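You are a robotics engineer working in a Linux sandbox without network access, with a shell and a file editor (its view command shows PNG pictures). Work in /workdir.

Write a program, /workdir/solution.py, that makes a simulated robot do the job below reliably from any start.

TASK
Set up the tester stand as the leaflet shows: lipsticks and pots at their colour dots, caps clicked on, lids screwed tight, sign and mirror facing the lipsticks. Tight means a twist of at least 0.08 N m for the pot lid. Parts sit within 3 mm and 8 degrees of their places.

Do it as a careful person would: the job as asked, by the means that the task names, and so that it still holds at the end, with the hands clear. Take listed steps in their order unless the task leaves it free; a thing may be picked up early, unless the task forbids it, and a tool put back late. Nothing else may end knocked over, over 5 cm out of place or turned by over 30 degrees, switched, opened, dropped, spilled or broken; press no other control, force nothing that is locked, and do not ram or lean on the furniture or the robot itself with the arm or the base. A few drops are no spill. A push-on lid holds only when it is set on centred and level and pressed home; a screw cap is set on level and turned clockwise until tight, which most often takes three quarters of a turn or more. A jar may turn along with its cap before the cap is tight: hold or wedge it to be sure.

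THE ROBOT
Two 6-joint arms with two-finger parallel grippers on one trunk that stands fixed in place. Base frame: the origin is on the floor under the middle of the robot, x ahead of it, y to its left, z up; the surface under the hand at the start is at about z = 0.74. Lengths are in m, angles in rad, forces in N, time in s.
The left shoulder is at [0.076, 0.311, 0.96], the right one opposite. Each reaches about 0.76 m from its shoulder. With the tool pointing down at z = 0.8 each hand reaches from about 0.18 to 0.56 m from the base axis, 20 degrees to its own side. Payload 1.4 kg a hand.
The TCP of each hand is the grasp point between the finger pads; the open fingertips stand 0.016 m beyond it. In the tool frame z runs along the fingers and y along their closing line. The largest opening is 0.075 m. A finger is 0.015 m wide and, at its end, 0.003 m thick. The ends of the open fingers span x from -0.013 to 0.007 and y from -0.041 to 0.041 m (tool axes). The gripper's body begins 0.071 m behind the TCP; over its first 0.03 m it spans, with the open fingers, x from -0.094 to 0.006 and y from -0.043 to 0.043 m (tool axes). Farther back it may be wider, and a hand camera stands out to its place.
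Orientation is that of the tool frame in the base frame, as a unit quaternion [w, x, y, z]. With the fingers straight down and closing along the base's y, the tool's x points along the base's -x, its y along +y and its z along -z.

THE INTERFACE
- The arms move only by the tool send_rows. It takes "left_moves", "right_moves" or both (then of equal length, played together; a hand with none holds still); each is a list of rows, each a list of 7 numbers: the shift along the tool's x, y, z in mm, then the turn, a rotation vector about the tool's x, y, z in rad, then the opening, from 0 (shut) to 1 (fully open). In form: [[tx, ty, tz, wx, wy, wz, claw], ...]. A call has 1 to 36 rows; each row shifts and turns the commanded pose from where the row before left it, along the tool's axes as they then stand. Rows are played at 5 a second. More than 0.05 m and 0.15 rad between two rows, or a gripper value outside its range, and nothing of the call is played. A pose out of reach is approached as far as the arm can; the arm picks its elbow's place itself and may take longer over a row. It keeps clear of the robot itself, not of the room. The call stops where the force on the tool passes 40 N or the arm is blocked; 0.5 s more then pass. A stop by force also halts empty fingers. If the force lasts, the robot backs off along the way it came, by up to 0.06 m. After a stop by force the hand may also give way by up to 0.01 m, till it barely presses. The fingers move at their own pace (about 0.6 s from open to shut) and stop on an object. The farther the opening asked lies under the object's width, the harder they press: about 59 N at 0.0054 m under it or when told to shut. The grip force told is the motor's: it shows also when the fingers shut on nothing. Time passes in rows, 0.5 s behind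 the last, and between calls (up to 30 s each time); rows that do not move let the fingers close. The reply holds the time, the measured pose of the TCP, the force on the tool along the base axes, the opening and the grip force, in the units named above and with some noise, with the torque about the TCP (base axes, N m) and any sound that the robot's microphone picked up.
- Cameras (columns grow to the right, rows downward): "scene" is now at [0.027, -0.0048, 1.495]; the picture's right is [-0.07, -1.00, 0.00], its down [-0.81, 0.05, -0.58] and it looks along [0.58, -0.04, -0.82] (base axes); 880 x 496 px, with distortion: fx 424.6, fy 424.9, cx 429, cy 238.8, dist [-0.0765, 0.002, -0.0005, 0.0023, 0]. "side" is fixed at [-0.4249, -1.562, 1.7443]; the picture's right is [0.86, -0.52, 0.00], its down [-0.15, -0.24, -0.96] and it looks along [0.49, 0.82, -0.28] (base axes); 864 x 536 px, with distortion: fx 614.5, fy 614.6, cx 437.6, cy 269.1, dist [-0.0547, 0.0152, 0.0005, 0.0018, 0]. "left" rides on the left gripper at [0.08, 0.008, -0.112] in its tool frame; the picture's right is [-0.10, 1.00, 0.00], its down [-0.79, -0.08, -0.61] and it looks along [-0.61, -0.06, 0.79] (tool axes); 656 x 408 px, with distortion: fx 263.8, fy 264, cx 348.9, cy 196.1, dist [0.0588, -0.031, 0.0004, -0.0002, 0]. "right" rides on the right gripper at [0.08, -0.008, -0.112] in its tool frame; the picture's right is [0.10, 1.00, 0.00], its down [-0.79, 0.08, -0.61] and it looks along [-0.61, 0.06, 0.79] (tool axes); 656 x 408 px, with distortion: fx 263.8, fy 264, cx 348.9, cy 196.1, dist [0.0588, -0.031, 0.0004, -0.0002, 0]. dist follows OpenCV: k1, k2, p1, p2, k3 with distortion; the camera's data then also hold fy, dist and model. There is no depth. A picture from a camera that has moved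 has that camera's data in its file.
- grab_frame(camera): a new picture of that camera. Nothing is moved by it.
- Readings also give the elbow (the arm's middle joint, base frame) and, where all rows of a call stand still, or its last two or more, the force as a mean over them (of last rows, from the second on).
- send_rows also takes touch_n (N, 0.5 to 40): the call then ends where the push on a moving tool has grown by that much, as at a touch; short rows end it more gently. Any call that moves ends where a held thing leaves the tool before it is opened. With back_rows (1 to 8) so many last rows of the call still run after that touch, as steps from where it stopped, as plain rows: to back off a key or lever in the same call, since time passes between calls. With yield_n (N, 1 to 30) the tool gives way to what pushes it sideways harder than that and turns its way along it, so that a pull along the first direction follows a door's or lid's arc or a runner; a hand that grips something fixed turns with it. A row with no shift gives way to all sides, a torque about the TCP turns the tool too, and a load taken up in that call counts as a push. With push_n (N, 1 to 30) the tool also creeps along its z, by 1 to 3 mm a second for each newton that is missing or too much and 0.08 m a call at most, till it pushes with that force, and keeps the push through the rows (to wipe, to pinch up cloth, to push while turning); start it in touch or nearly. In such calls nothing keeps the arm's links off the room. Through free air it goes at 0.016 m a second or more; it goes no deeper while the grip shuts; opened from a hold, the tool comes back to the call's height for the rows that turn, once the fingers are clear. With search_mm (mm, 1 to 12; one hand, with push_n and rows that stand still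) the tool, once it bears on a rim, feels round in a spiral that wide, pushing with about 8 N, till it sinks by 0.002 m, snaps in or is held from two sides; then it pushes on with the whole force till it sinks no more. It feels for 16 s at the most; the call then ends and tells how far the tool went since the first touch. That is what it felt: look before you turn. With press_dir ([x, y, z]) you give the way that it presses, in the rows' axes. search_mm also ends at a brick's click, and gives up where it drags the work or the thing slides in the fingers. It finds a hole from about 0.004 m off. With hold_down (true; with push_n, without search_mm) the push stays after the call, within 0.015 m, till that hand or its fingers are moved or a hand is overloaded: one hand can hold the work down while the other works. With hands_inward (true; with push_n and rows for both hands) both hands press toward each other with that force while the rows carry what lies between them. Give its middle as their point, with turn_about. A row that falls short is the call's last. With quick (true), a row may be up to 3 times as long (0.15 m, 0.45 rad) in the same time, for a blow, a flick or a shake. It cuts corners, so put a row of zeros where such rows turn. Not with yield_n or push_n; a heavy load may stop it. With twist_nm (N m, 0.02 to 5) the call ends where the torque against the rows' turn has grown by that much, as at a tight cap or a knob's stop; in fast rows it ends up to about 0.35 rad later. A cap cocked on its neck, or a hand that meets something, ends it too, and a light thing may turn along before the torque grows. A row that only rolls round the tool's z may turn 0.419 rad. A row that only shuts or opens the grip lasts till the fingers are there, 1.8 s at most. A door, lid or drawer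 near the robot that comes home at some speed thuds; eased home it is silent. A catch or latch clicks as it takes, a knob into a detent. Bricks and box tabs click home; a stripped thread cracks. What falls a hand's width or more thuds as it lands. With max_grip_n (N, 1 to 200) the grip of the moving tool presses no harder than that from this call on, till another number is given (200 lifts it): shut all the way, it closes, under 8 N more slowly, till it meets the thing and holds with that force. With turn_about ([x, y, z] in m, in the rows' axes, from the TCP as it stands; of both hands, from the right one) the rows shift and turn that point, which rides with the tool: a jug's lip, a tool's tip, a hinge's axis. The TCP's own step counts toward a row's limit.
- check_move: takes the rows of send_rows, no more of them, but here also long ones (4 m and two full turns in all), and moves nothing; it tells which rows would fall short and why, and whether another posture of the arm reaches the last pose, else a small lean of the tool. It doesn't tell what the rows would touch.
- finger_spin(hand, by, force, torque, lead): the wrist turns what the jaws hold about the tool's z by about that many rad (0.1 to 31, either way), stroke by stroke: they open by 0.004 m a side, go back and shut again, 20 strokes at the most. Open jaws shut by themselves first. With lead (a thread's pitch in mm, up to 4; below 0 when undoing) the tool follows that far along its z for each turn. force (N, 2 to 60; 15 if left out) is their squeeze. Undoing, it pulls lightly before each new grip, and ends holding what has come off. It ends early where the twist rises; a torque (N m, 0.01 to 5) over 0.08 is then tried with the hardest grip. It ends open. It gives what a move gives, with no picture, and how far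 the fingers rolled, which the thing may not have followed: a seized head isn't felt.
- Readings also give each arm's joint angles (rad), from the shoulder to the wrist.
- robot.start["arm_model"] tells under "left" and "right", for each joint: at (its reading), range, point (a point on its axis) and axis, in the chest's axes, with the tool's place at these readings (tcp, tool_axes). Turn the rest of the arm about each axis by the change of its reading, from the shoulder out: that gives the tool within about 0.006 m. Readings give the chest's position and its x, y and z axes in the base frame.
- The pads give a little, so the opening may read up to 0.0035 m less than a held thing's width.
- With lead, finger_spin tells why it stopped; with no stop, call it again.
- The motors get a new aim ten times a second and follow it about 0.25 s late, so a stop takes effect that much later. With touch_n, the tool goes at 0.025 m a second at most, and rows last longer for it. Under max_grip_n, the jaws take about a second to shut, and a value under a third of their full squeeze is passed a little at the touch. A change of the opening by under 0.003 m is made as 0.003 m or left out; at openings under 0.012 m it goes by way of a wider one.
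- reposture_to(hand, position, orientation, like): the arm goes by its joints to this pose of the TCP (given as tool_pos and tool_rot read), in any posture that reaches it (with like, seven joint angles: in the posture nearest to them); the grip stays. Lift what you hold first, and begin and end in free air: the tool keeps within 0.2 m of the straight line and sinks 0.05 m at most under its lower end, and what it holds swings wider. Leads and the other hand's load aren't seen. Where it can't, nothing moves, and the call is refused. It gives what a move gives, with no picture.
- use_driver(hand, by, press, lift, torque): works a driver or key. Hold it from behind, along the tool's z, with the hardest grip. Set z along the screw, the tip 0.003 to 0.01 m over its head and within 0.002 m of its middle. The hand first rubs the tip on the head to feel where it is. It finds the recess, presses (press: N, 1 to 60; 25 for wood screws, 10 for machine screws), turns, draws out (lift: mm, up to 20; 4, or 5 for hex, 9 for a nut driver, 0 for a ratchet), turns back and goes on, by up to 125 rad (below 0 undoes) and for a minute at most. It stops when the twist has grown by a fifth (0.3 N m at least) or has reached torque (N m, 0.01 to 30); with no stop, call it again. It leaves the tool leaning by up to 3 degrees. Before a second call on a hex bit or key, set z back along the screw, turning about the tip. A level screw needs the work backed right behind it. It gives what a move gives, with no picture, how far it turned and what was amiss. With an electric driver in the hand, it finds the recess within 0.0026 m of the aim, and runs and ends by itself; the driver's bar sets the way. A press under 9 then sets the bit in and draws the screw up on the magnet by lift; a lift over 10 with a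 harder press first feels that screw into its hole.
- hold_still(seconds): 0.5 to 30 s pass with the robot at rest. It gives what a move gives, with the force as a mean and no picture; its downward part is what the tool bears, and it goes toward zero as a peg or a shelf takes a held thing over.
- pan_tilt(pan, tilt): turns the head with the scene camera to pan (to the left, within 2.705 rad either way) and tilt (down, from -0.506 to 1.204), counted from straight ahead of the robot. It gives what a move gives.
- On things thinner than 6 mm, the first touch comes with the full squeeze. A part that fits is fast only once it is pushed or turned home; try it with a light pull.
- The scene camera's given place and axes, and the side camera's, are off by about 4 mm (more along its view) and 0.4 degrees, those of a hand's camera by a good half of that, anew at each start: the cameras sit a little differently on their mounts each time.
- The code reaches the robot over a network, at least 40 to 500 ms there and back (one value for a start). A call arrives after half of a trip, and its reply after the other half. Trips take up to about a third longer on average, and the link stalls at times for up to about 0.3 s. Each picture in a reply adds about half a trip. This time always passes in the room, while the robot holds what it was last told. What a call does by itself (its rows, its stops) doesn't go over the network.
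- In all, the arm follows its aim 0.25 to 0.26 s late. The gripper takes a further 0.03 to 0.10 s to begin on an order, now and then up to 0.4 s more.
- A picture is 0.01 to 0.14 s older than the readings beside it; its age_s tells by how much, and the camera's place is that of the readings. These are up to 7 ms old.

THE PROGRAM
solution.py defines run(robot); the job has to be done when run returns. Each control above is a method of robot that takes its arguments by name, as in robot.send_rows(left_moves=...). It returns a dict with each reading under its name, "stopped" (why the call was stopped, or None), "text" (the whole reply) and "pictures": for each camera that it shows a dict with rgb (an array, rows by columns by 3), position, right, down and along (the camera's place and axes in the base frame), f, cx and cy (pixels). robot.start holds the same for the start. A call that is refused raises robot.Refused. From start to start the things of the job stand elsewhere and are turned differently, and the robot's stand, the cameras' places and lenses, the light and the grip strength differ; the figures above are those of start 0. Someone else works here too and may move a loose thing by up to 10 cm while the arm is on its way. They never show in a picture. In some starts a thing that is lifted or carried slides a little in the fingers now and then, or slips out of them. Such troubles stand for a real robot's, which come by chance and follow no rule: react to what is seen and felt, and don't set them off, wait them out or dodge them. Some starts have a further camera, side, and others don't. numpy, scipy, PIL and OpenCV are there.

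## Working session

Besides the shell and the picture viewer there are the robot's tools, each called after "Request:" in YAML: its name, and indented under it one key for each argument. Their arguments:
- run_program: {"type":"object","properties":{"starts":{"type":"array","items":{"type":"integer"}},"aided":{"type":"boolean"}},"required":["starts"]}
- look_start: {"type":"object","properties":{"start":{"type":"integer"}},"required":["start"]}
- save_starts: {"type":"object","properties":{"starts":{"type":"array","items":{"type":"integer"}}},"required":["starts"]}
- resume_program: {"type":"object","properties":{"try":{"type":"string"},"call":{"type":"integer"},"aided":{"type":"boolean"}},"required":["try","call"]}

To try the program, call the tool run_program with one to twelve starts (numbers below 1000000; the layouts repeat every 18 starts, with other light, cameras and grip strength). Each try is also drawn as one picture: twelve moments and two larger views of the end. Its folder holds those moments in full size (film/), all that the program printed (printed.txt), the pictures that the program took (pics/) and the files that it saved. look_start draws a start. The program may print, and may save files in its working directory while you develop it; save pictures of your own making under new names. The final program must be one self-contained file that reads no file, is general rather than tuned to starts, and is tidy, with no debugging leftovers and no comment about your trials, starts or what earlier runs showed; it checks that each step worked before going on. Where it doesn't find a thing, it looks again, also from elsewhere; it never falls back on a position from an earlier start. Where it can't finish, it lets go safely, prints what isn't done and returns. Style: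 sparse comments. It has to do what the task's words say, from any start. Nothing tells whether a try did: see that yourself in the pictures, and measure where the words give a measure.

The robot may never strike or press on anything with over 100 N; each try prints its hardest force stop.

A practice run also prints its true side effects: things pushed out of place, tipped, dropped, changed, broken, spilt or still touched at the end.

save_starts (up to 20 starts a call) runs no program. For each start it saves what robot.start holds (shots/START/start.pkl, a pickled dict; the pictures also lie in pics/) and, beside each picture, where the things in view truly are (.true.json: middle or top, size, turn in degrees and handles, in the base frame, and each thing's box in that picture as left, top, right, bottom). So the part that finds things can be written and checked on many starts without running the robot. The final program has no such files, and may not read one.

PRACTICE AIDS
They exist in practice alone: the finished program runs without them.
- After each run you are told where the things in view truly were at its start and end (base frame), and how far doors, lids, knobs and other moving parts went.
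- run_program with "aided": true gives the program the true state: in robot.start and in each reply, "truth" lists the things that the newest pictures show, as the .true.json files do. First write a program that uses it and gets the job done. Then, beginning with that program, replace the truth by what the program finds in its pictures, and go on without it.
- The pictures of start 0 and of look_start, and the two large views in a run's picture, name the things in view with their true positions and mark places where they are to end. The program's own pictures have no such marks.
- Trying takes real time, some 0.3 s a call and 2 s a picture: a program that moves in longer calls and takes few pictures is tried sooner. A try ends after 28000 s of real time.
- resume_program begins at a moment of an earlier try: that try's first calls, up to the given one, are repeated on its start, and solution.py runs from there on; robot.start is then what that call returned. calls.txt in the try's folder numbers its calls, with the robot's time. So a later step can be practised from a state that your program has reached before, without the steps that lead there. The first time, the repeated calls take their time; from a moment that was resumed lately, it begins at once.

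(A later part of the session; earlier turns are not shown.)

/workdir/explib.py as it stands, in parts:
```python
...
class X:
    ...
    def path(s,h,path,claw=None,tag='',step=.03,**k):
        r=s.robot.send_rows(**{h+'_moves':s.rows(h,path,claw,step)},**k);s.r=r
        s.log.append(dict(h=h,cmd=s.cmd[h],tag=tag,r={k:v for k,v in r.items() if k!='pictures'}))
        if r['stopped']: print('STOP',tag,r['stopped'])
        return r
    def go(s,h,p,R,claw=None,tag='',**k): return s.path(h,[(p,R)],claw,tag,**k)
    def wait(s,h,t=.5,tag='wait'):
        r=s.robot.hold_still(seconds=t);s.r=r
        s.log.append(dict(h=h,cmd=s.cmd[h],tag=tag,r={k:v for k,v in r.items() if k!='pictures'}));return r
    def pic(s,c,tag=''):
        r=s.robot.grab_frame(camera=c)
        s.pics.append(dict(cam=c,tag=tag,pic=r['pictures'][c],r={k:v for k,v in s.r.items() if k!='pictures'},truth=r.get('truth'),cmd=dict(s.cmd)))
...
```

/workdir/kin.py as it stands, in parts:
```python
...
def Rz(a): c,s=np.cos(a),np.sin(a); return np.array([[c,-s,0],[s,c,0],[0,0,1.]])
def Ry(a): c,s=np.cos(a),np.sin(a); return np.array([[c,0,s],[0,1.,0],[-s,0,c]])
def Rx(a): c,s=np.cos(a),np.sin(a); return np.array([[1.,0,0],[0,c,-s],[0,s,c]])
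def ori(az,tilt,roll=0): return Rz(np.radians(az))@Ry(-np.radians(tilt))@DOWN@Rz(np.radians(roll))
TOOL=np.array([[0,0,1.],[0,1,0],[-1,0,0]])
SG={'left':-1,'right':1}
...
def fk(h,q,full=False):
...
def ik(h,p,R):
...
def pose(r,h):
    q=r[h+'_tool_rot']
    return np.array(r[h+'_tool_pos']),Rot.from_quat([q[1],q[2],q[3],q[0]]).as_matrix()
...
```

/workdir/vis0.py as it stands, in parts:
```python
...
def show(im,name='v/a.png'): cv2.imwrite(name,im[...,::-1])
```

View /workdir/v/a.png

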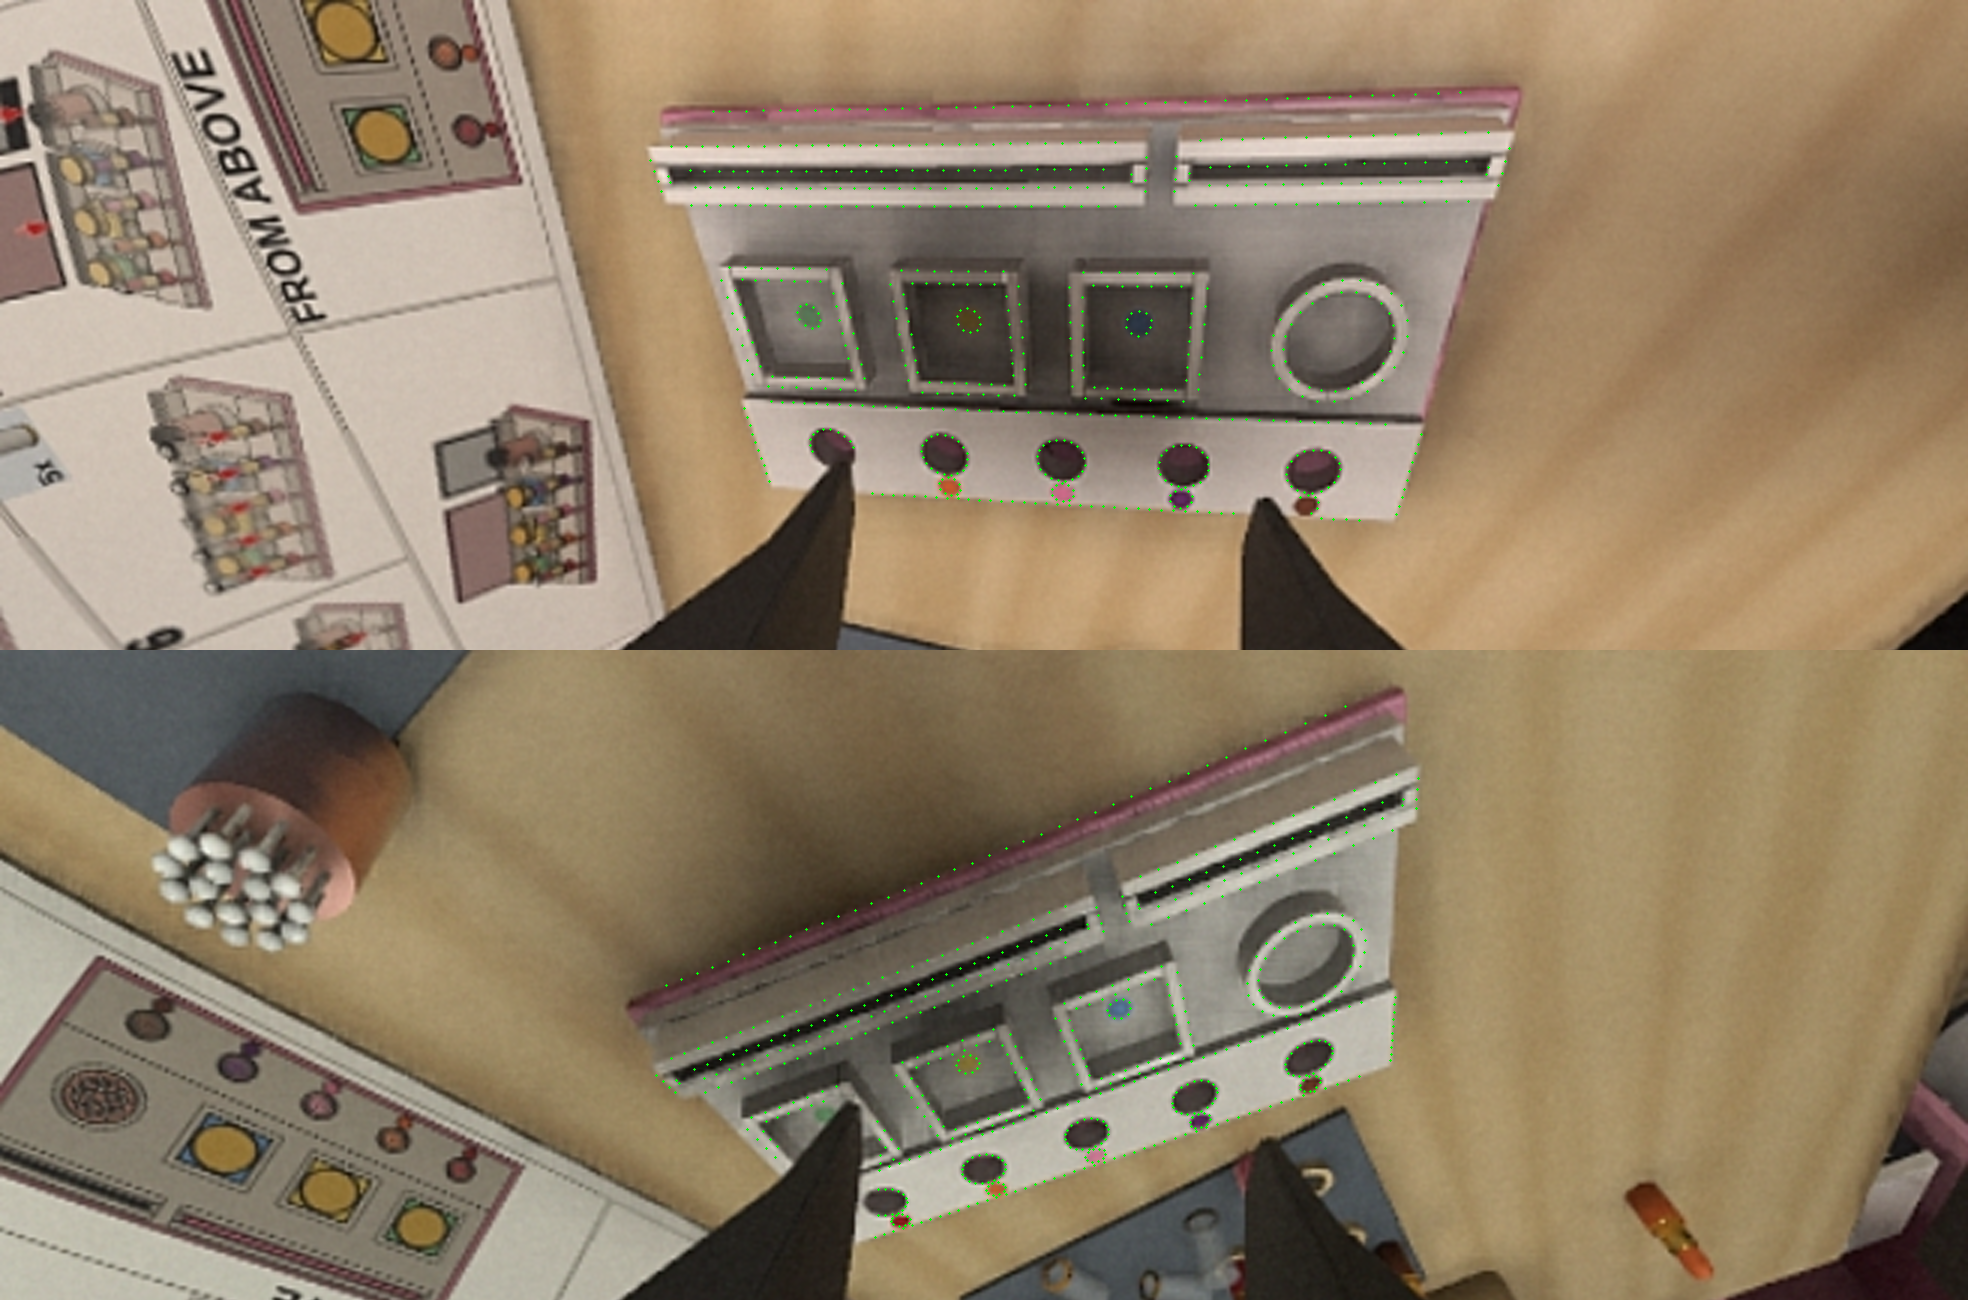

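```bash
cd /workdir; cat > armfit.py <<'E'
from standfit import *
from scipy.optimize import least_squares
D,V=pickle.load(open('standfit2.pkl','rb'))
def jac(h,q):
    p,R=fk(h,q);J=np.zeros((6,6))
    for j in range(6):
        p2,R2=fk(h,q+np.eye(6)[j]*1e-6);J[:3,j]=(p2-p)/1e-6;J[3:,j]=Rot.from_matrix(R2@R.T).as_rotvec()/1e-6
    return J
def grav(h,q):
    def U(q):
        p,R,(p1,p2,p3,p4)=fk(h,q,True)
        return 9.81*(1.2*(p1[2]+p2[2])/2+1.0*(p2[2]+p3[2])/2+.45*(p3[2]+p4[2])/2+.4*p4[2]+.75*(p4+R@[.01,0,.07])[2])
    return np.array([-(U(q+e*1e-5)-U(q))/1e-5 for e in np.eye(6)])
if __name__=='__main__':
  rows=[]
  for s in (10,6,9,13):
    for h in ('left','right'):
        W=[v for v in V if v['s']==s and v['h']==h]
        for v in W:
            p,R=pose(v['r'],h);v['qj']=ik(h,p,R);v['g']=grav(h,v['qj']);v['e']=ik(h,*v['cmd'][h])-v['qj']
        def res(x,mode):
            o=[]
            for v in W:
                q=v['qj']+x[:6]
                if mode>=1: q=q+x[15:21]*v['g']*[0,.2,.2,1,1,5]
                if mode>=2: q=q+x[21:27]*np.tanh(v['e']/.005)
                p,R=fk(h,q);cp=p+R@(v['mt']+x[6:9]);cR=R@Rot.from_rotvec(x[9:12]).as_matrix()@v['mR']
                Rw=Rz(x[14]*.1);tp=Rw@(v['c'].p-v['t'])+v['t']+[x[12]*.1,x[13]*.1,0];tR=Rw@v['c'].R
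                dR=cR@tR.T;o.append(np.r_[(cp+dR@(v['t']-tp)-v['t'])*1000,np.degrees(Rot.from_matrix(dR).as_rotvec())])
            return np.array(o)
        sig=np.r_[[.04]*6,[.002]*3,[.004]*3,.003,.003,.04,[.02]*6,[.01]*6]
        print(s,h,'raw',np.sqrt((res(np.zeros(27),0)**2).mean(0)).round(2))
        for mode in (0,1,2):
            x=least_squares(lambda x:np.r_[(res(x,mode)/[1,1,1,.2,.2,.2]).ravel(),x/sig],np.zeros(27),x_scale=sig).x
            print('   ',mode,res(x,mode).std(0).round(2),'off',(x[:6]*1000).round(),'mt',(x[6:12]*1000).round(1),'k',(x[16:21]*1000).round(1),'b',(x[21:]*1000).round(1))
E
time python3 armfit.py
```

```text
10 left raw [1.93 2.11 2.18 0.75 0.35 0.37]
    0 [0.84 1.03 1.13 0.13 0.11 0.18] off [ -9.  -6.  13. -19. -18. -10.] mt [ 1.3 -0.6 -0.4 -4.6  1.   0.4] k [0. 0. 0. 0. 0.] b [0. 0. 0. 0. 0. 0.]
    1 [0.81 0.97 0.87 0.11 0.13 0.17] off [ -8. -25.  13. -20. -18. -10.] mt [ 1.3 -0.6  1.4 -5.3  1.6  0.4] k [ 5.9  4.4  4.9  7.2 13.4] b [0. 0. 0. 0. 0. 0.]
    2 [0.43 0.46 0.7  0.1  0.1  0.09] off [ -7. -24.   7. -20. -17. -11.] mt [ 1.6 -0.3  0.5 -4.6  0.9  0.3] k [7.  6.1 4.5 6.2 8. ] b [-3.6 -1.4 -1.1 -0.9 -1.6 -1.3]
10 right raw [ 7.6  13.86 13.87  2.2   3.03  0.66]
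    0 [1.81 1.4  2.21 0.18 0.14 0.14] off [  6. -34.  36. -61.  -9.  16.] mt [ 4.   2.8 -3.6 -4.  -3.7 -1.6] k [0. 0. 0. 0. 0.] b [0. 0. 0. 0. 0. 0.]
    1 [1.24 1.09 0.69 0.18 0.26 0.14] off [  6. -84.  46. -59.  -9.  16.] mt [ 3.9  2.5 -0.1 -5.1 -3.5 -1.3] k [17.9  0.1  6.9 37.9 16.5] b [0. 0. 0. 0. 0. 0.]
    2 [1.17 0.9  0.66 0.18 0.24 0.08] off [  6. -82.  46. -59.  -9.  16.] mt [ 4.3  2.5 -0.8 -5.  -4.2 -1.3] k [17.9 -1.4  3.9 37.3 13.7] b [-2.9 -1.3 -1.8 -1.5 -1.4 -0.3]
6 left raw [6.19 5.11 3.65 1.08 0.7  1.41]
    0 [0.84 1.15 1.18 0.18 0.09 0.2 ] off [ -9.  -4.  10. -13. -34. -23.] mt [ 3.6  0.  -0.9 -2.6 -1.7  0.3] k [0. 0. 0. 0. 0.] b [0. 0. 0. 0. 0. 0.]
    1 [0.87 1.02 0.91 0.13 0.11 0.18] off [ -8. -27.  22. -13. -33. -21.] mt [ 3.3  0.2  1.  -3.4 -1.   0.2] k [ 6.8 -4.7  3.  13.5 18.8] b [0. 0. 0. 0. 0. 0.]
    2 [0.37 0.45 0.77 0.09 0.09 0.08] off [ -7. -24.  11. -12. -32. -21.] mt [ 3.7  0.3 -0.  -2.1 -2.5  0.1] k [ 7.6  0.7  2.1  8.5 10.6] b [-4.  -0.9  0.2 -0.4 -2.5 -0.9]
6 right raw [5.51 4.68 7.69 0.97 2.16 0.62]
    0 [0.71 0.78 1.08 0.15 0.09 0.15] off [ 13. -23.  27. -26.  33.   4.] mt [ 0.7 -1.9 -2.2  0.3 -5.8  0.9] k [0. 0. 0. 0. 0.] b [0. 0. 0. 0. 0. 0.]
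    1 [0.6  0.77 0.54 0.16 0.12 0.12] off [ 13. -43.  22. -27.  33.   5.] mt [ 0.7 -2.1 -1.3 -0.3 -5.2  1. ] k [ 8.1  7.4  5.9  2.4 16.5] b [0. 0. 0. 0. 0. 0.]
    2 [0.53 0.49 0.4  0.14 0.11 0.07] off [ 13. -40.  24. -28.  33.   4.] mt [ 1.1 -2.1 -2.2 -0.3 -6.   1. ] k [7.9 4.6 2.9 1.2 9. ] b [-2.8 -1.1 -0.7 -0.9 -1.8 -1.7]
9 left raw [ 7.3   5.56 18.11  1.3   3.14  3.3 ]
    0 [1.47 1.42 1.35 0.13 0.19 0.19] off [-33.  26. -21.  40. -52. -73.] mt [-3.5 -0.9  3.6 -0.4  5.1  1. ] k [0. 0. 0. 0. 0.] b [0. 0. 0. 0. 0. 0.]
    1 [1.31 1.41 1.16 0.16 0.17 0.19] off [-32.  46. -41.  42. -51. -73.] mt [-3.1 -0.8  2.8  0.9  4.3  0.9] k [ -5.3   7.9   5.5 -14.6  12.6] b [0. 0. 0. 0. 0. 0.]
    2 [0.71 0.88 0.84 0.14 0.12 0.11] off [-31.  50. -45.  43. -51. -75.] mt [-2.5 -0.6  1.3  1.6  3.2  0.9] k [ -3.8   4.8   6.6 -15.8   3.3] b [-4.4 -1.6 -0.4 -0.6 -2.3 -2.2]
9 right raw [10.32  7.    6.62  2.02  2.08  3.11]
    0 [1.35 1.17 2.02 0.17 0.12 0.14] off [  3. -27.  35. -53.   1.  58.] mt [-2.1  0.9  0.9 -2.7 -0.1  0.5] k [0. 0. 0. 0. 0.] b [0. 0. 0. 0. 0. 0.]
    1 [0.96 0.97 0.83 0.16 0.23 0.12] off [  3. -69.  38. -52.   1.  59.] mt [-2.3  0.7  3.4 -3.6  0.4  0.5] k [15.2  5.6  6.  24.  14.8] b [0. 0. 0. 0. 0. 0.]
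    2 [0.94 0.68 0.85 0.16 0.21 0.06] off [  3. -66.  41. -53.   1.  58.] mt [-1.8  0.6  2.7 -3.4 -0.4  0.5] k [14.9  1.4  4.3 18.4 12.2] b [-3.7 -1.  -1.1 -1.  -2.2 -0.9]
13 left raw [3.19 1.2  1.92 0.9  1.67 0.37]
    0 [0.89 0.9  1.43 0.1  0.12 0.2 ] off [ 11.  -3.  11. -17.  22. -16.] mt [ 1.5 -0.1 -0.4 -4.4 -2.8  0.3] k [0. 0. 0. 0. 0.] b [0. 0. 0. 0. 0. 0.]
    1 [0.82 0.84 1.31 0.1  0.12 0.19] off [ 11. -14.  -2. -19.  22. -16.] mt [ 1.3 -0.2 -0.2 -4.5 -2.5  0.3] k [ 3.9 14.   1.3 -5.2 13.6] b [0. 0. 0. 0. 0. 0.]
    2 [0.4  0.48 1.11 0.07 0.09 0.14] off [ 10.  -9.  -6. -19.  21. -18.] mt [ 2.   0.1 -1.5 -3.9 -3.   0.2] k [ 4.8 11.   2.4 -2.2  7.9] b [-3.4 -1.   0.  -0.4 -1.4 -1.4]
13 right raw [4.38 4.43 3.22 0.67 1.02 0.69]
    0 [0.65 0.85 0.6  0.11 0.12 0.14] off [ -1. -10.  17. -16.  11. -13.] mt [-0.2 -0.6 -1.8  3.8 -5.6  0.1] k [0. 0. 0. 0. 0.] b [0. 0. 0. 0. 0. 0.]
    1 [0.48 0.85 0.58 0.11 0.09 0.14] off [ -1. -14.  15. -13.  12. -12.] mt [ 0.1 -0.7 -0.5  3.4 -5.6  0.2] k [ 2.  -2.4 11.2 -0.9 -4.2] b [0. 0. 0. 0. 0. 0.]
    2 [0.36 0.46 0.29 0.09 0.08 0.06] off [ -0. -16.  12. -13.  12. -13.] mt [ 0.7 -0.9 -1.1  3.2 -5.8  0.3] k [ 4.2 -2.4  8.1 -5.5 -0.5] b [-3.4 -1.5 -0.6 -0.7 -1.3 -1.6]
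real	0m11.999s
user	0m11.929s
sys	0m0.184s
```

```bash
cd /workdir; cat > armfit2.py <<'E'
from armfit import *
def fk2(h,q,L,B):
    s=SG[h]
    R=Rot.from_rotvec([B[3],B[4],0]).as_matrix()@Rz(s*q[0]);p0=np.array([.06,-.3*s,.96])+B[:3];p1=p0+R@[.02,0,0]
    R=R@Ry(q[1]);p2=p1+R@[0,0,.264+L[0]]
    R=R@Ry(q[2]-np.pi/2);p3=p2+R@[.245+L[1],L[3],.06]
    R=R@Ry(q[3]);p4=p3+R@[.074+L[2],0,0]
    R=R@Rz(-s*(q[4]-np.pi/2))@Rx(s*q[5])
    return p4+R@[.1663,0,-.044],R@TOOL
sig=np.r_[[.04]*6,[.002]*3,[.004]*3,.003,.003,.04,[.02]*6,[.01]*6,[.02]*6,[.003]*4,[.003]*3,.01,.01,[.01]*6]
groups=dict(k=range(15,21),b=range(21,27),gain=range(27,33),L=range(33,37),base=range(37,42),quad=range(42,48))
tot={}
for s in (10,6,9,13):
    for h in ('left','right'):
        W=[v for v in V if v['s']==s and v['h']==h]
        for v in W:
            p,R=pose(v['r'],h);v['qj']=ik(h,p,R);v['g']=grav(h,v['qj']);v['e']=ik(h,*v['cmd'][h])-v['qj']
        qm=np.array([.3,.8,1.2,.8,1.57,0])
        def res(x):
            o=[]
            for v in W:
                q=v['qj']+x[:6]+x[15:21]*v['g']*[0,.2,.2,1,1,5]+x[21:27]*np.tanh(v['e']/.005)+x[27:33]*(v['qj']-qm)+x[42:48]*(v['qj']-qm)**2
                p,R=fk2(h,q,x[33:37],x[37:42]);cp=p+R@(v['mt']+x[6:9]);cR=R@Rot.from_rotvec(x[9:12]).as_matrix()@v['mR']
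                Rw=Rz(x[14]*.1);tp=Rw@(v['c'].p-v['t'])+v['t']+[x[12]*.1,x[13]*.1,0];tR=Rw@v['c'].R
                dR=cR@tR.T;o.append(np.r_[(cp+dR@(v['t']-tp)-v['t'])*1000,np.degrees(Rot.from_matrix(dR).as_rotvec())])
            return np.array(o)
        for mode in ('b','b k','b gain','b L','b base','b k gain','b gain L','b k gain L','b gain base','b gain quad','b k gain L base quad'):
            idx=list(range(15))+[i for g in mode.split() for i in groups[g]]
            def full(y): x=np.zeros(48);x[idx]=y;return x
            x=full(least_squares(lambda y:np.r_[(res(full(y))/[.4,.4,.4,.08,.08,.08]).ravel(),y/sig[idx]],np.zeros(len(idx)),x_scale=sig[idx],max_nfev=5).x)
            tot.setdefault(mode,[]).append(res(x).std(0))
        print(s,h,*[f'{g} {(x[list(i)]*1000).round().astype(int)}' for g,i in dict(off=range(6),mt=range(6,12),**groups).items()])
for m in tot: print(m,np.mean(tot[m],0).round(2))
E
time python3 armfit2.py
```

```text
10 left off [ -3   7  -1 -16 -27  -4] mt [ 1  0  0 -3  1  0] k [  0   7  -4   2 -10  -7] b [-4 -1  0 -1 -2 -1] gain [-12  -4   2   0 -16  -1] L [ 0 -1 -1  1] base [ -2   1   0   1 -20] quad [ 8 -1  1 -5 -1 -1]
10 right off [ -1   6 -14 -59 -12  15] mt [ 2  3 -4 -6 -2 -1] k [ 0  5 -6 10 11  6] b [-3 -1 -1 -1 -1 -1] gain [-2  1  5 10 -5  0] L [-3 -3 -3  1] base [-10  -1   2  -2  -7] quad [ 6 -2  6 -3  0 -1]
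6 left off [ -2   9   4  -9 -42 -15] mt [ 3  1  0 -1 -3  0] k [  0  -2  -3   3 -11   2] b [-4 -1  0 -1 -2 -2] gain [ -3  10   3   2 -14   1] L [-1  0 -1  1] base [  0   2   0   9 -10] quad [ 0 -4 -1 -3  7 -1]
6 right off [  3   9  -2 -18  30   1] mt [ 0 -2 -3 -2 -4  1] k [ 0  0  2  3 -4 11] b [-3 -1 -1 -1 -2 -2] gain [ 2  8  4  0 -2  1] L [-1  0 -1  0] base [ -6   2  -2   3 -15] quad [ 2 -3 -2 -3  1  0]
9 left off [-23  23  -6  39 -62 -63] mt [-1 -1  4  2  0  1] k [  0   3  -6   7 -12  -9] b [-4 -1  0  0 -2 -2] gain [ -5   2   5   5 -14  -2] L [ 0  0 -1  1] base [  8  -1   0   6 -16] quad [ 0  3 -1  1 -6  0]
9 right off [  0  -5 -13 -49  -6  61] mt [-4  1  1 -5  2  0] k [ 0 10  0  3  5  8] b [-3 -1  0 -1 -2 -1] gain [ 1 -3  8  7  0  0] L [-3 -4 -2  0] base [-7 -2  2 -7 -7] quad [-2 -3  4 -3 -2  0]
13 left off [  4  16   7 -17   6  -9] mt [ 2  1 -1 -1 -3  0] k [ 0 -2 -2  3  1  4] b [-4 -1  0 -1 -2 -1] gain [ 1  8  0 -2 -2  0] L [ 1  0 -1  0] base [ -2  -3  -1   9 -21] quad [-4 -5 -2  2  2  0]
13 right off [  3  22  13 -11  12 -11] mt [ 1 -1 -2  4 -6  0] k [ 0 -7 -5  9  3 -7] b [-3 -2  0  0 -2 -1] gain [-8  9 -3 -1 -2 -1] L [1 0 1 1] base [  0  -2  -1   3 -12] quad [ 3 -2 -3 -4  1  0]
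b [0.66 0.6  1.03 0.11 0.11 0.09]
b k [0.54 0.53 0.67 0.11 0.12 0.09]
b gain [0.49 0.44 0.71 0.1  0.11 0.1 ]
b L [0.4  0.49 0.75 0.09 0.09 0.09]
b base [0.39 0.4  0.33 0.07 0.07 0.06]
b k gain [0.46 0.43 0.69 0.1  0.11 0.09]
b gain L [0.36 0.39 0.64 0.08 0.08 0.09]
b k gain L [0.32 0.38 0.6  0.08 0.08 0.09]
b gain base [0.31 0.32 0.27 0.06 0.06 0.05]
b gain quad [0.45 0.42 0.69 0.1  0.11 0.1 ]
b k gain L base quad [0.26 0.3  0.23 0.06 0.06 0.05]
real	0m39.126s
user	0m42.322s
sys	0m0.128s
```

```bash
cd /workdir; cat > kp.py <<'E'
from armfit import *
for s in (10,6,9,13):
    log,pics=pickle.load(open(f'runs/004_start{s}/log.pkl','rb'))
    for h in ('right',):
        E=[];T=[]
        for e in log:
            if e['h']!=h: continue
            r=e['r'];q=ik(h,*pose(r,h));E.append(ik(h,*e['cmd'])-q);T.append(-jac(h,q).T@np.r_[r[h+'_force'],r[h+'_wrist_torque']])
        E=np.array(E);T=np.array(T);o=[]
        for j in range(6):
            a,b=np.polyfit(E[:,j],T[:,j],1);o.append('kp %.1f b %.2f sd %.1f band %.0f %.0f'%(a,b,np.std(T[:,j]-a*E[:,j]-b)/a*1000,*np.percentile(E[:,j],[15,85])*1000))
        print(s,h,' | '.join(o))
E
python3 kp.py
cat > e2.py <<'E'
def main(robot,x):
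    def rep(tag,h='right'):
        r=x.r;pm,Rm=pose(r,h);print(tag,'cmd',(x.cmd[h][0]*1000).round(1),'meas',(pm*1000).round(1),'F',r[h+'_force'],r[h+'_wrist_torque'],'w',r[h+'_gripper_width'],r[h+'_gripper_force'],r['stopped'],r['clock'])
    for h in ('right','left'):
        x.go(h,[.25,-.33*SG[h],.88],ori(0,-15))
        for c in (1,.8,.6,.45,.27,.1,0,1):
            x.path(h,[x.cmd[h]]*5,claw=c);x.pic(h,'fing')
    h='right'
    x.go(h,[.3,-.15,.80],ori(0,0),claw=0);rep('above')
    x.go(h,[.3,-.15,.72],ori(0,0),touch_n=5,step=.004);rep('touch');print(x.r['text'][:200]);x.pic(h,'touch')
    x.path(h,[x.cmd[h]]*3);rep('zero rows')
    x.go(h,[.3,-.15,.76],ori(0,0));rep('up40')
    x.path(h,[x.cmd[h]]*15,push_n=8);rep('push8');x.pic(h,'push')
    x.path(h,[x.cmd[h]]*3);rep('zero rows')
    x.go(h,[.3,-.15,.86],ori(0,0),claw=1);rep('up100')
    x.cmd[h]=pose(x.r,h)
    st=[t for t in robot.start['truth'] if t['name']=='tester stand'][0];Rs=Rz(np.radians(st['yaw']));c=np.r_[st['centre'][:2],.74]
    g=c+Rs@[.03,.01,0];az=(st['yaw']+45)%90-45;R=ori(az,15)
    def fine(p,R):
        x.go(h,p,R);q=ik(h,p,R);x.path(h,[fk(h,q+np.array([.025,.05,.05,.06,.05,.06])*(1-j/10)*(-1)**j) for j in range(11)],step=.049)
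    x.go(h,g+[0,0,.12],R,claw=.85);fine(g+[0,0,.1],R);x.pic(h,'pocket');rep('over')
    x.go(h,g+[0,0,.036],R,step=.01);rep('down');x.pic(h,'down')
    x.path(h,[x.cmd[h]]*5,claw=0);rep('shut');x.pic(h,'shut')
    x.go(h,g+[0,0,.066],R,step=.005);x.wait(h,1);rep('lift');x.pic('scene');x.pic(h);print(x.pics[-2]['truth'][0])
    x.go(h,[.36,-.06,.806],ori(az+40,5),step=.01);rep('carried');x.pic('scene');print(x.pics[-1]['truth'][0])
    x.go(h,[.36,-.06,.776],ori(az+40,5),step=.005);rep('set')
    x.path(h,[x.cmd[h]]*4,claw=.85);x.go(h,[.36,-.06,.9],ori(az+40,5));x.go(h,[.26,-.46,.98],ori(0,0));x.pic('scene');print(x.pics[-1]['truth'][0])
E
cat kin.py explib.py e2.py > solution.py
```

```text
10 right kp 28.6 b 0.03 sd 8.9 band -6 5 | kp -19.2 b -0.12 sd -35.9 band -26 26 | kp 75.7 b 0.53 sd 12.2 band -28 13 | kp -53.7 b -0.02 sd -18.5 band -15 17 | kp -1.3 b -0.03 sd -87.4 band -10 8 | kp 4.4 b -0.00 sd 28.1 band -13 16
6 right kp 28.3 b -0.02 sd 9.0 band -7 8 | kp -21.4 b -0.15 sd -28.2 band -27 26 | kp 83.5 b 0.17 sd 10.0 band -22 15 | kp -51.0 b -0.09 sd -19.2 band -15 17 | kp -1.3 b -0.03 sd -91.8 band -10 15 | kp 4.2 b 0.01 sd 29.1 band -16 16
9 right kp 25.7 b 0.00 sd 10.0 band -6 5 | kp -20.5 b -0.14 sd -30.5 band -25 25 | kp 86.7 b 0.32 sd 8.0 band -22 14 | kp -56.7 b -0.13 sd -14.9 band -15 14 | kp -0.0 b -0.03 sd -3820.4 band -15 11 | kp 4.2 b 0.01 sd 26.3 band -15 15
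13 right kp 29.5 b -0.01 sd 9.2 band -6 6 | kp -24.7 b -0.30 sd -24.3 band -28 29 | kp 84.7 b 0.37 sd 9.3 band -28 15 | kp -62.3 b -0.09 sd -14.1 band -17 19 | kp -0.4 b 0.02 sd -257.8 band -9 13 | kp 4.3 b 0.00 sd 30.8 band -16 14
```

Request:
run_program:
  starts: [6,13]
  aided: true

```text
start 6: the program ran to its end; ended at 77 s after 62 calls; force stops 0; side effects: none; picture: runs/005_start6/film.png
truly, at the start (base frame, m): tester stand middle [0.526, -0.065, 0.76], turned 165.0 degrees; tester lipstick middle [0.53, 0.165, 0.78], turned -90.0 degrees; tester lipstick middle [0.3, 0.301, 0.774], turned -157.0 degrees; tester lipstick middle [0.489, 0.083, 0.78], turned -69.0 degrees; tester lipstick middle [0.537, 0.248, 0.78], turned -138.0 degrees; tester lipstick middle [0.449, 0.229, 0.78], turned 110.0 degrees; cream pot middle [0.475, -0.44, 0.764], turned -90.0 degrees; cream pot middle [0.485, -0.265, 0.764], turned 15.0 degrees; cream pot middle [0.479, -0.333, 0.764], turned 154.0 degrees; swab cup middle [0.629, -0.266, 0.78], turned 87.0 degrees; tester sign middle [0.655, 0.19, 0.796], turned -90.0 degrees; tester mirror middle [0.655, -0.415, 0.796], turned -90.0 degrees; lipstick cap middle [0.572, 0.294, 0.756], turned -79.0 degrees; lipstick cap middle [0.607, 0.224, 0.756], turned -103.0 degrees; lipstick cap middle [0.569, 0.154, 0.756], turned 124.0 degrees; lipstick cap middle [0.613, 0.103, 0.756], turned 96.0 degrees
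truly, at the end (base frame, m): tester stand middle [0.526, -0.065, 0.76], turned 165.0 degrees; tester lipstick middle [0.53, 0.165, 0.78], turned -90.0 degrees; tester lipstick middle [0.3, 0.301, 0.774], turned -157.0 degrees; tester lipstick middle [0.489, 0.083, 0.78], turned -69.0 degrees; tester lipstick middle [0.537, 0.248, 0.78], turned -138.0 degrees; tester lipstick middle [0.449, 0.229, 0.78], turned 110.0 degrees; cream pot middle [0.475, -0.44, 0.764], turned -90.0 degrees; cream pot middle [0.485, -0.265, 0.764], turned 15.0 degrees; cream pot middle [0.479, -0.333, 0.764], turned 154.0 degrees; swab cup middle [0.629, -0.266, 0.78], turned 87.0 degrees; tester sign middle [0.655, 0.19, 0.796], turned -90.0 degrees; tester mirror middle [0.655, -0.415, 0.796], turned -90.0 degrees; lipstick cap middle [0.572, 0.294, 0.756], turned -79.0 degrees; lipstick cap middle [0.607, 0.224, 0.756], turned -103.0 degrees; lipstick cap middle [0.569, 0.154, 0.756], turned 124.0 degrees; lipstick cap middle [0.613, 0.103, 0.756], turned 96.0 degrees
above cmd [ 300. -150.  800.] meas [ 294.3 -152.7  803.4] F [-2.0, -2.3, 0.8] [-0.01, 0.07, 0.07] w 0.0 42.8 None 36.5
STOP  stopped in row 16 (right hand): the force on the tool changed by as much as was asked; the commanded pose now lies on the row's line, as far along as the tool got
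touch cmd [ 300. -150.  720.] meas [ 303.7 -146.5  756.5] F [-0.1, 0.9, 2.2] [-0.01, -0.1, -0.01] w 0.0 42.6 stopped in row 16 (right hand): the force on the tool changed by as much as was asked; the commanded pose now lies on the row's line, as far along as the tool got 40.3
clock: 40.3
left_tool_pos: [0.2481, 0.3296, 0.8866]
left_tool_rot: [-0.128, 0.002, 0.992, 0.001]
left_force: [0.5, 0.1, 0.0]
left_wrist_torque: [-0.02, 0.0, 0.03]
left_gripper_width: 0.075
left_grippe
zero rows cmd [ 300. -150.  720.] meas [ 303.7 -146.5  756.5] F [-0.4, -0.1, 0.6] [0.01, -0.07, -0.02] w 0.0 42.2 None 41.6
up40 cmd [ 300. -150.  760.] meas [ 302.6 -147.1  789.9] F [0.5, 0.0, -1.1] [0.01, 0.01, -0.01] w 0.0 42.3 None 42.6
push8 cmd [ 300. -150.  760.] meas [ 308.2 -143.5  756.2] F [1.1, 0.1, 6.0] [0.0, 0.05, -0.02] w 0.0 43.0 None 46.2
zero rows cmd [ 300. -150.  760.] meas [ 308.2 -143.6  756.2] F [0.1, -1.0, 7.8] [-0.05, 0.02, -0.03] w 0.0 42.5 None 47.6
up100 cmd [ 300. -150.  860.] meas [ 303.5 -142.6  839.3] F [-0.6, 1.2, -2.1] [0.08, -0.03, -0.02] w 0.075 0.1 None 49.0
over cmd [494.4 -66.9 840. ] meas [494.1 -69.7 847.5] F [3.1, 2.1, 0.8] [-0.01, 0.01, -0.01] w 0.0639 0.2 None 56.4
down cmd [494.4 -66.9 776. ] meas [496.2 -69.  798.7] F [-0.2, 0.2, 0.6] [0.0, 0.05, 0.01] w 0.0639 0.1 None 58.5
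shut cmd [494.4 -66.9 776. ] meas [496.5 -68.8 796. ] F [-3.3, -1.8, 1.9] [0.04, -0.01, -0.03] w 0.0 42.4 None 60.6
lift cmd [494.4 -66.9 806. ] meas [488.9 -72.8 801.1] F [-2.1, -1.6, -1.7] [0.04, -0.01, 0.01] w 0.0 42.5 None 64.3
{'name': 'tester stand', 'centre': [0.526, -0.065, 0.76], 'size': [0.28, 0.15, 0.04], 'yaw': 165.0, 'tilt': 0, 'foot_top_z': [0.74, 0.78]}
carried cmd [360. -60. 806.] meas [360.1 -68.1 804.5] F [5.1, 3.1, -1.7] [-0.05, -0.02, -0.09] w 0.0 42.6 None 68.1
{'name': 'tester stand', 'centre': [0.526, -0.065, 0.76], 'size': [0.28, 0.15, 0.04], 'yaw': 165.0, 'tilt': 0, 'foot_top_z': [0.74, 0.78]}
set cmd [360. -60. 776.] meas [364.1 -65.3 791.9] F [0.0, 0.0, 1.6] [-0.09, 0.0, -0.06] w 0.0 42.6 None 70.2
{'name': 'tester stand', 'centre': [0.526, -0.065, 0.76], 'size': [0.28, 0.15, 0.04], 'yaw': 165.0, 'tilt': 0, 'foot_top_z': [0.74, 0.78]}

start 13: the program ran to its end; ended at 80 s after 62 calls; force stops 0; side effects: none; picture: runs/005_start13/film.png
truly, at the start (base frame, m): tester stand middle [0.534, -0.123, 0.76], turned -167.0 degrees; tester lipstick middle [0.53, 0.165, 0.78], turned -90.0 degrees; tester lipstick middle [0.395, 0.244, 0.749], turned 92.0 degrees; tester lipstick middle [0.462, 0.06, 0.774], turned -115.0 degrees; tester lipstick middle [0.53, 0.215, 0.78], turned -90.0 degrees; tester lipstick middle [0.392, 0.195, 0.749], turned -89.0 degrees; cream pot middle [0.495, -0.463, 0.764], turned -12.0 degrees; cream pot middle [0.476, -0.312, 0.764], turned 40.0 degrees; cream pot middle [0.502, -0.375, 0.764], turned -92.0 degrees; swab cup middle [0.633, -0.466, 0.78], turned -100.0 degrees; tester sign middle [0.655, 0.19, 0.796], turned -90.0 degrees; tester mirror middle [0.668, -0.413,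 0.796], turned -90.0 degrees; lipstick cap middle [0.597, 0.277, 0.756], turned 98.0 degrees; lipstick cap middle [0.613, 0.209, 0.756], turned -177.0 degrees; lipstick cap middle [0.581, 0.171, 0.756], turned 174.0 degrees; lipstick cap middle [0.59, 0.11, 0.767], turned 0.0 degrees
truly, at the end (base frame, m): tester stand middle [0.474, -0.118, 0.76], turned -167.0 degrees; tester lipstick middle [0.53, 0.165, 0.78], turned -90.0 degrees; tester lipstick middle [0.395, 0.244, 0.749], turned 92.0 degrees; tester lipstick middle [0.462, 0.06, 0.774], turned -115.0 degrees; tester lipstick middle [0.53, 0.215, 0.78], turned -90.0 degrees; tester lipstick middle [0.392, 0.195, 0.749], turned -89.0 degrees; cream pot middle [0.495, -0.463, 0.764], turned -12.0 degrees; cream pot middle [0.476, -0.312, 0.764], turned 40.0 degrees; cream pot middle [0.502, -0.375, 0.764], turned -92.0 degrees; swab cup middle [0.633, -0.466, 0.78], turned -100.0 degrees; tester sign middle [0.655, 0.19, 0.796], turned -90.0 degrees; tester mirror middle [0.668, -0.413, 0.796], turned -90.0 degrees; lipstick cap middle [0.597, 0.277, 0.756], turned 98.0 degrees; lipstick cap middle [0.613, 0.209, 0.756], turned -177.0 degrees; lipstick cap middle [0.581, 0.171, 0.756], turned 174.0 degrees; lipstick cap middle [0.59, 0.11, 0.767], turned 0.0 degrees
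e cmd [ 300. -150.  800.] meas [ 292.2 -154.3  802.7] F [-3.2, -2.1, 0.4] [-0.03, 0.07, 0.05] w 0.0 40.4 None 37.3
STOP  stopped in row 16 (right hand): the force on the tool changed by as much as was asked; the commanded pose now lies on the row's line, as far along as the tool got
touch cmd [ 300. -150.  720.] meas [ 304.6 -147.   756.2] F [-0.2, -0.1, 2.2] [0.01, -0.07, 0.0] w 0.0 40.4 stopped in row 16 (right hand): the force on the tool changed by as much as was asked; the commanded pose now lies on the row's line, as far along as the tool got 41.2
clock: 41.2
left_tool_pos: [0.251, 0.3305, 0.8835]
left_tool_rot: [-0.127, 0.004, 0.992, 0.001]
left_force: [-0.3, -0.1, -0.8]
left_wrist_torque: [0.02, 0.0, 0.02]
left_gripper_width: 0.0745
left_grip
zero rows cmd [ 300. -150.  720.] meas [ 304.5 -147.   756.3] F [0.3, -0.5, 0.5] [0.02, -0.04, -0.01] w 0.0 40.0 None 42.6
up40 cmd [ 300. -150.  760.] meas [ 301.3 -148.6  786.7] F [-0.4, -1.1, -2.3] [-0.03, -0.07, 0.05] w 0.0 39.9 None 43.6
push8 cmd [ 300. -150.  760.] meas [ 308.3 -144.   755.7] F [0.7, -1.0, 8.0] [0.01, 0.07, 0.01] w 0.0 39.9 None 47.3
zero rows cmd [ 300. -150.  760.] meas [ 308.3 -144.   755.7] F [-0.3, -0.8, 8.1] [-0.04, 0.08, 0.0] w 0.0 39.6 None 48.7
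up100 cmd [ 300. -150.  860.] meas [ 301.6 -143.8  834.9] F [-1.1, 0.8, -1.1] [0.04, -0.05, -0.03] w 0.0748 0.1 None 50.1
over cmd [ 507.  -139.5  840. ] meas [ 507.9 -142.   850.6] F [2.2, -0.3, 0.1] [-0.04, -0.02, -0.01] w 0.0638 0.0 None 57.8
down cmd [ 507.  -139.5  776. ] meas [ 511.3 -142.3  800.7] F [-0.1, 1.0, 2.1] [-0.02, 0.06, -0.03] w 0.0638 0.1 None 60.0
shut cmd [ 507.  -139.5  776. ] meas [ 512.5 -141.1  800.5] F [0.3, 0.0, 1.9] [-0.01, 0.09, -0.03] w 0.0 40.1 None 62.2
lift cmd [ 507.  -139.5  806. ] meas [ 502.8 -144.9  803.8] F [-3.0, -0.7, -2.9] [0.04, -0.07, 0.01] w 0.0 40.0 None 66.0
{'name': 'tester stand', 'centre': [0.474, -0.118, 0.76], 'size': [0.28, 0.15, 0.04], 'yaw': -167.0, 'tilt': 0, 'foot_top_z': [0.74, 0.78]}
carried cmd [360. -60. 806.] meas [364.1 -64.9 804.8] F [4.7, 3.9, -2.4] [-0.03, -0.06, -0.05] w 0.0 39.5 None 70.5
{'name': 'tester stand', 'centre': [0.474, -0.118, 0.76], 'size': [0.28, 0.15, 0.04], 'yaw': -167.0, 'tilt': 0, 'foot_top_z': [0.74, 0.78]}
set cmd [360. -60. 776.] meas [364.9 -63.8 794.8] F [0.7, 1.1, 1.7] [-0.08, 0.05, -0.04] w 0.0 39.9 None 72.7
{'name': 'tester stand', 'centre': [0.474, -0.118, 0.76], 'size': [0.28, 0.15, 0.04], 'yaw': -167.0, 'tilt': 0, 'foot_top_z': [0.74, 0.78]}
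```

```bash
cd /workdir; python3 -c "
from vis0 import *
log,pics=pickle.load(open('runs/005_start13/log.pkl','rb'))
for p in pics[16:]: print(p['tag'],p['r']['clock'],[t['centre'] for t in p['truth'] if t['name']=='tester stand'])
print([e['r']['text'][-330:] for e in log if abs(e['r']['clock']-47.3)<.1])
ps=[p for p in pics if p['tag']=='fing']
print([p['r'][p['cam']+'_gripper_width'] for p in ps])
show(np.vstack([np.hstack([ps[i]['pic']['rgb'][100:] for i in r]) for r in ((0,2,3),(4,6,14))]))
a=[cv2.resize(ps[i]['pic']['rgb'][135:255,250:440],None,fx=5,fy=5,interpolation=cv2.INTER_CUBIC) for i in (0,4)]
show((np.hstack(a)/255.)**.6*255,'v/b.png')
"
```

```text
touch 41.2 [[0.534, -0.123, 0.76]]
push 47.3 [[0.534, -0.123, 0.76]]
pocket 57.8 [[0.534, -0.123, 0.76]]
down 60.0 [[0.474, -0.118, 0.76]]
shut 62.2 [[0.474, -0.118, 0.76]]
 66.0 [[0.474, -0.118, 0.76]]
 66.0 [[0.474, -0.118, 0.76]]
 70.5 [[0.474, -0.118, 0.76]]
 79.7 [[0.474, -0.118, 0.76]]
["ipper_force: 39.9\nright_joint angles: [0.485, 0.546, 0.0, 2.11, 0.456, 1.559, 0.471]\nright_elbow: [0.1991, -0.2269, 1.186]\nright joints allow a turn about the tool's z of: [1.571, -2.618]\nchest position: [-0.0002, -0.0, 0.9599]\nchest axes: [[1.0, 0.0, 0.0001], [0.0, 1.0, 0.0], [-0.0001, 0.0, 1.0]]\nhead pan, tilt: [-0.344, 1.166]"]
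[0.075, 0.0601, 0.0449, 0.034, 0.02, 0.008, 0.0, 0.075, 0.075, 0.0601, 0.0449, 0.034, 0.02, 0.008, 0.0, 0.0745][ WARN:0@0.154] global loadsave.cpp:1063 imwrite_ Unsupported depth image for selected encoder is fallbacked to CV_8U.
```

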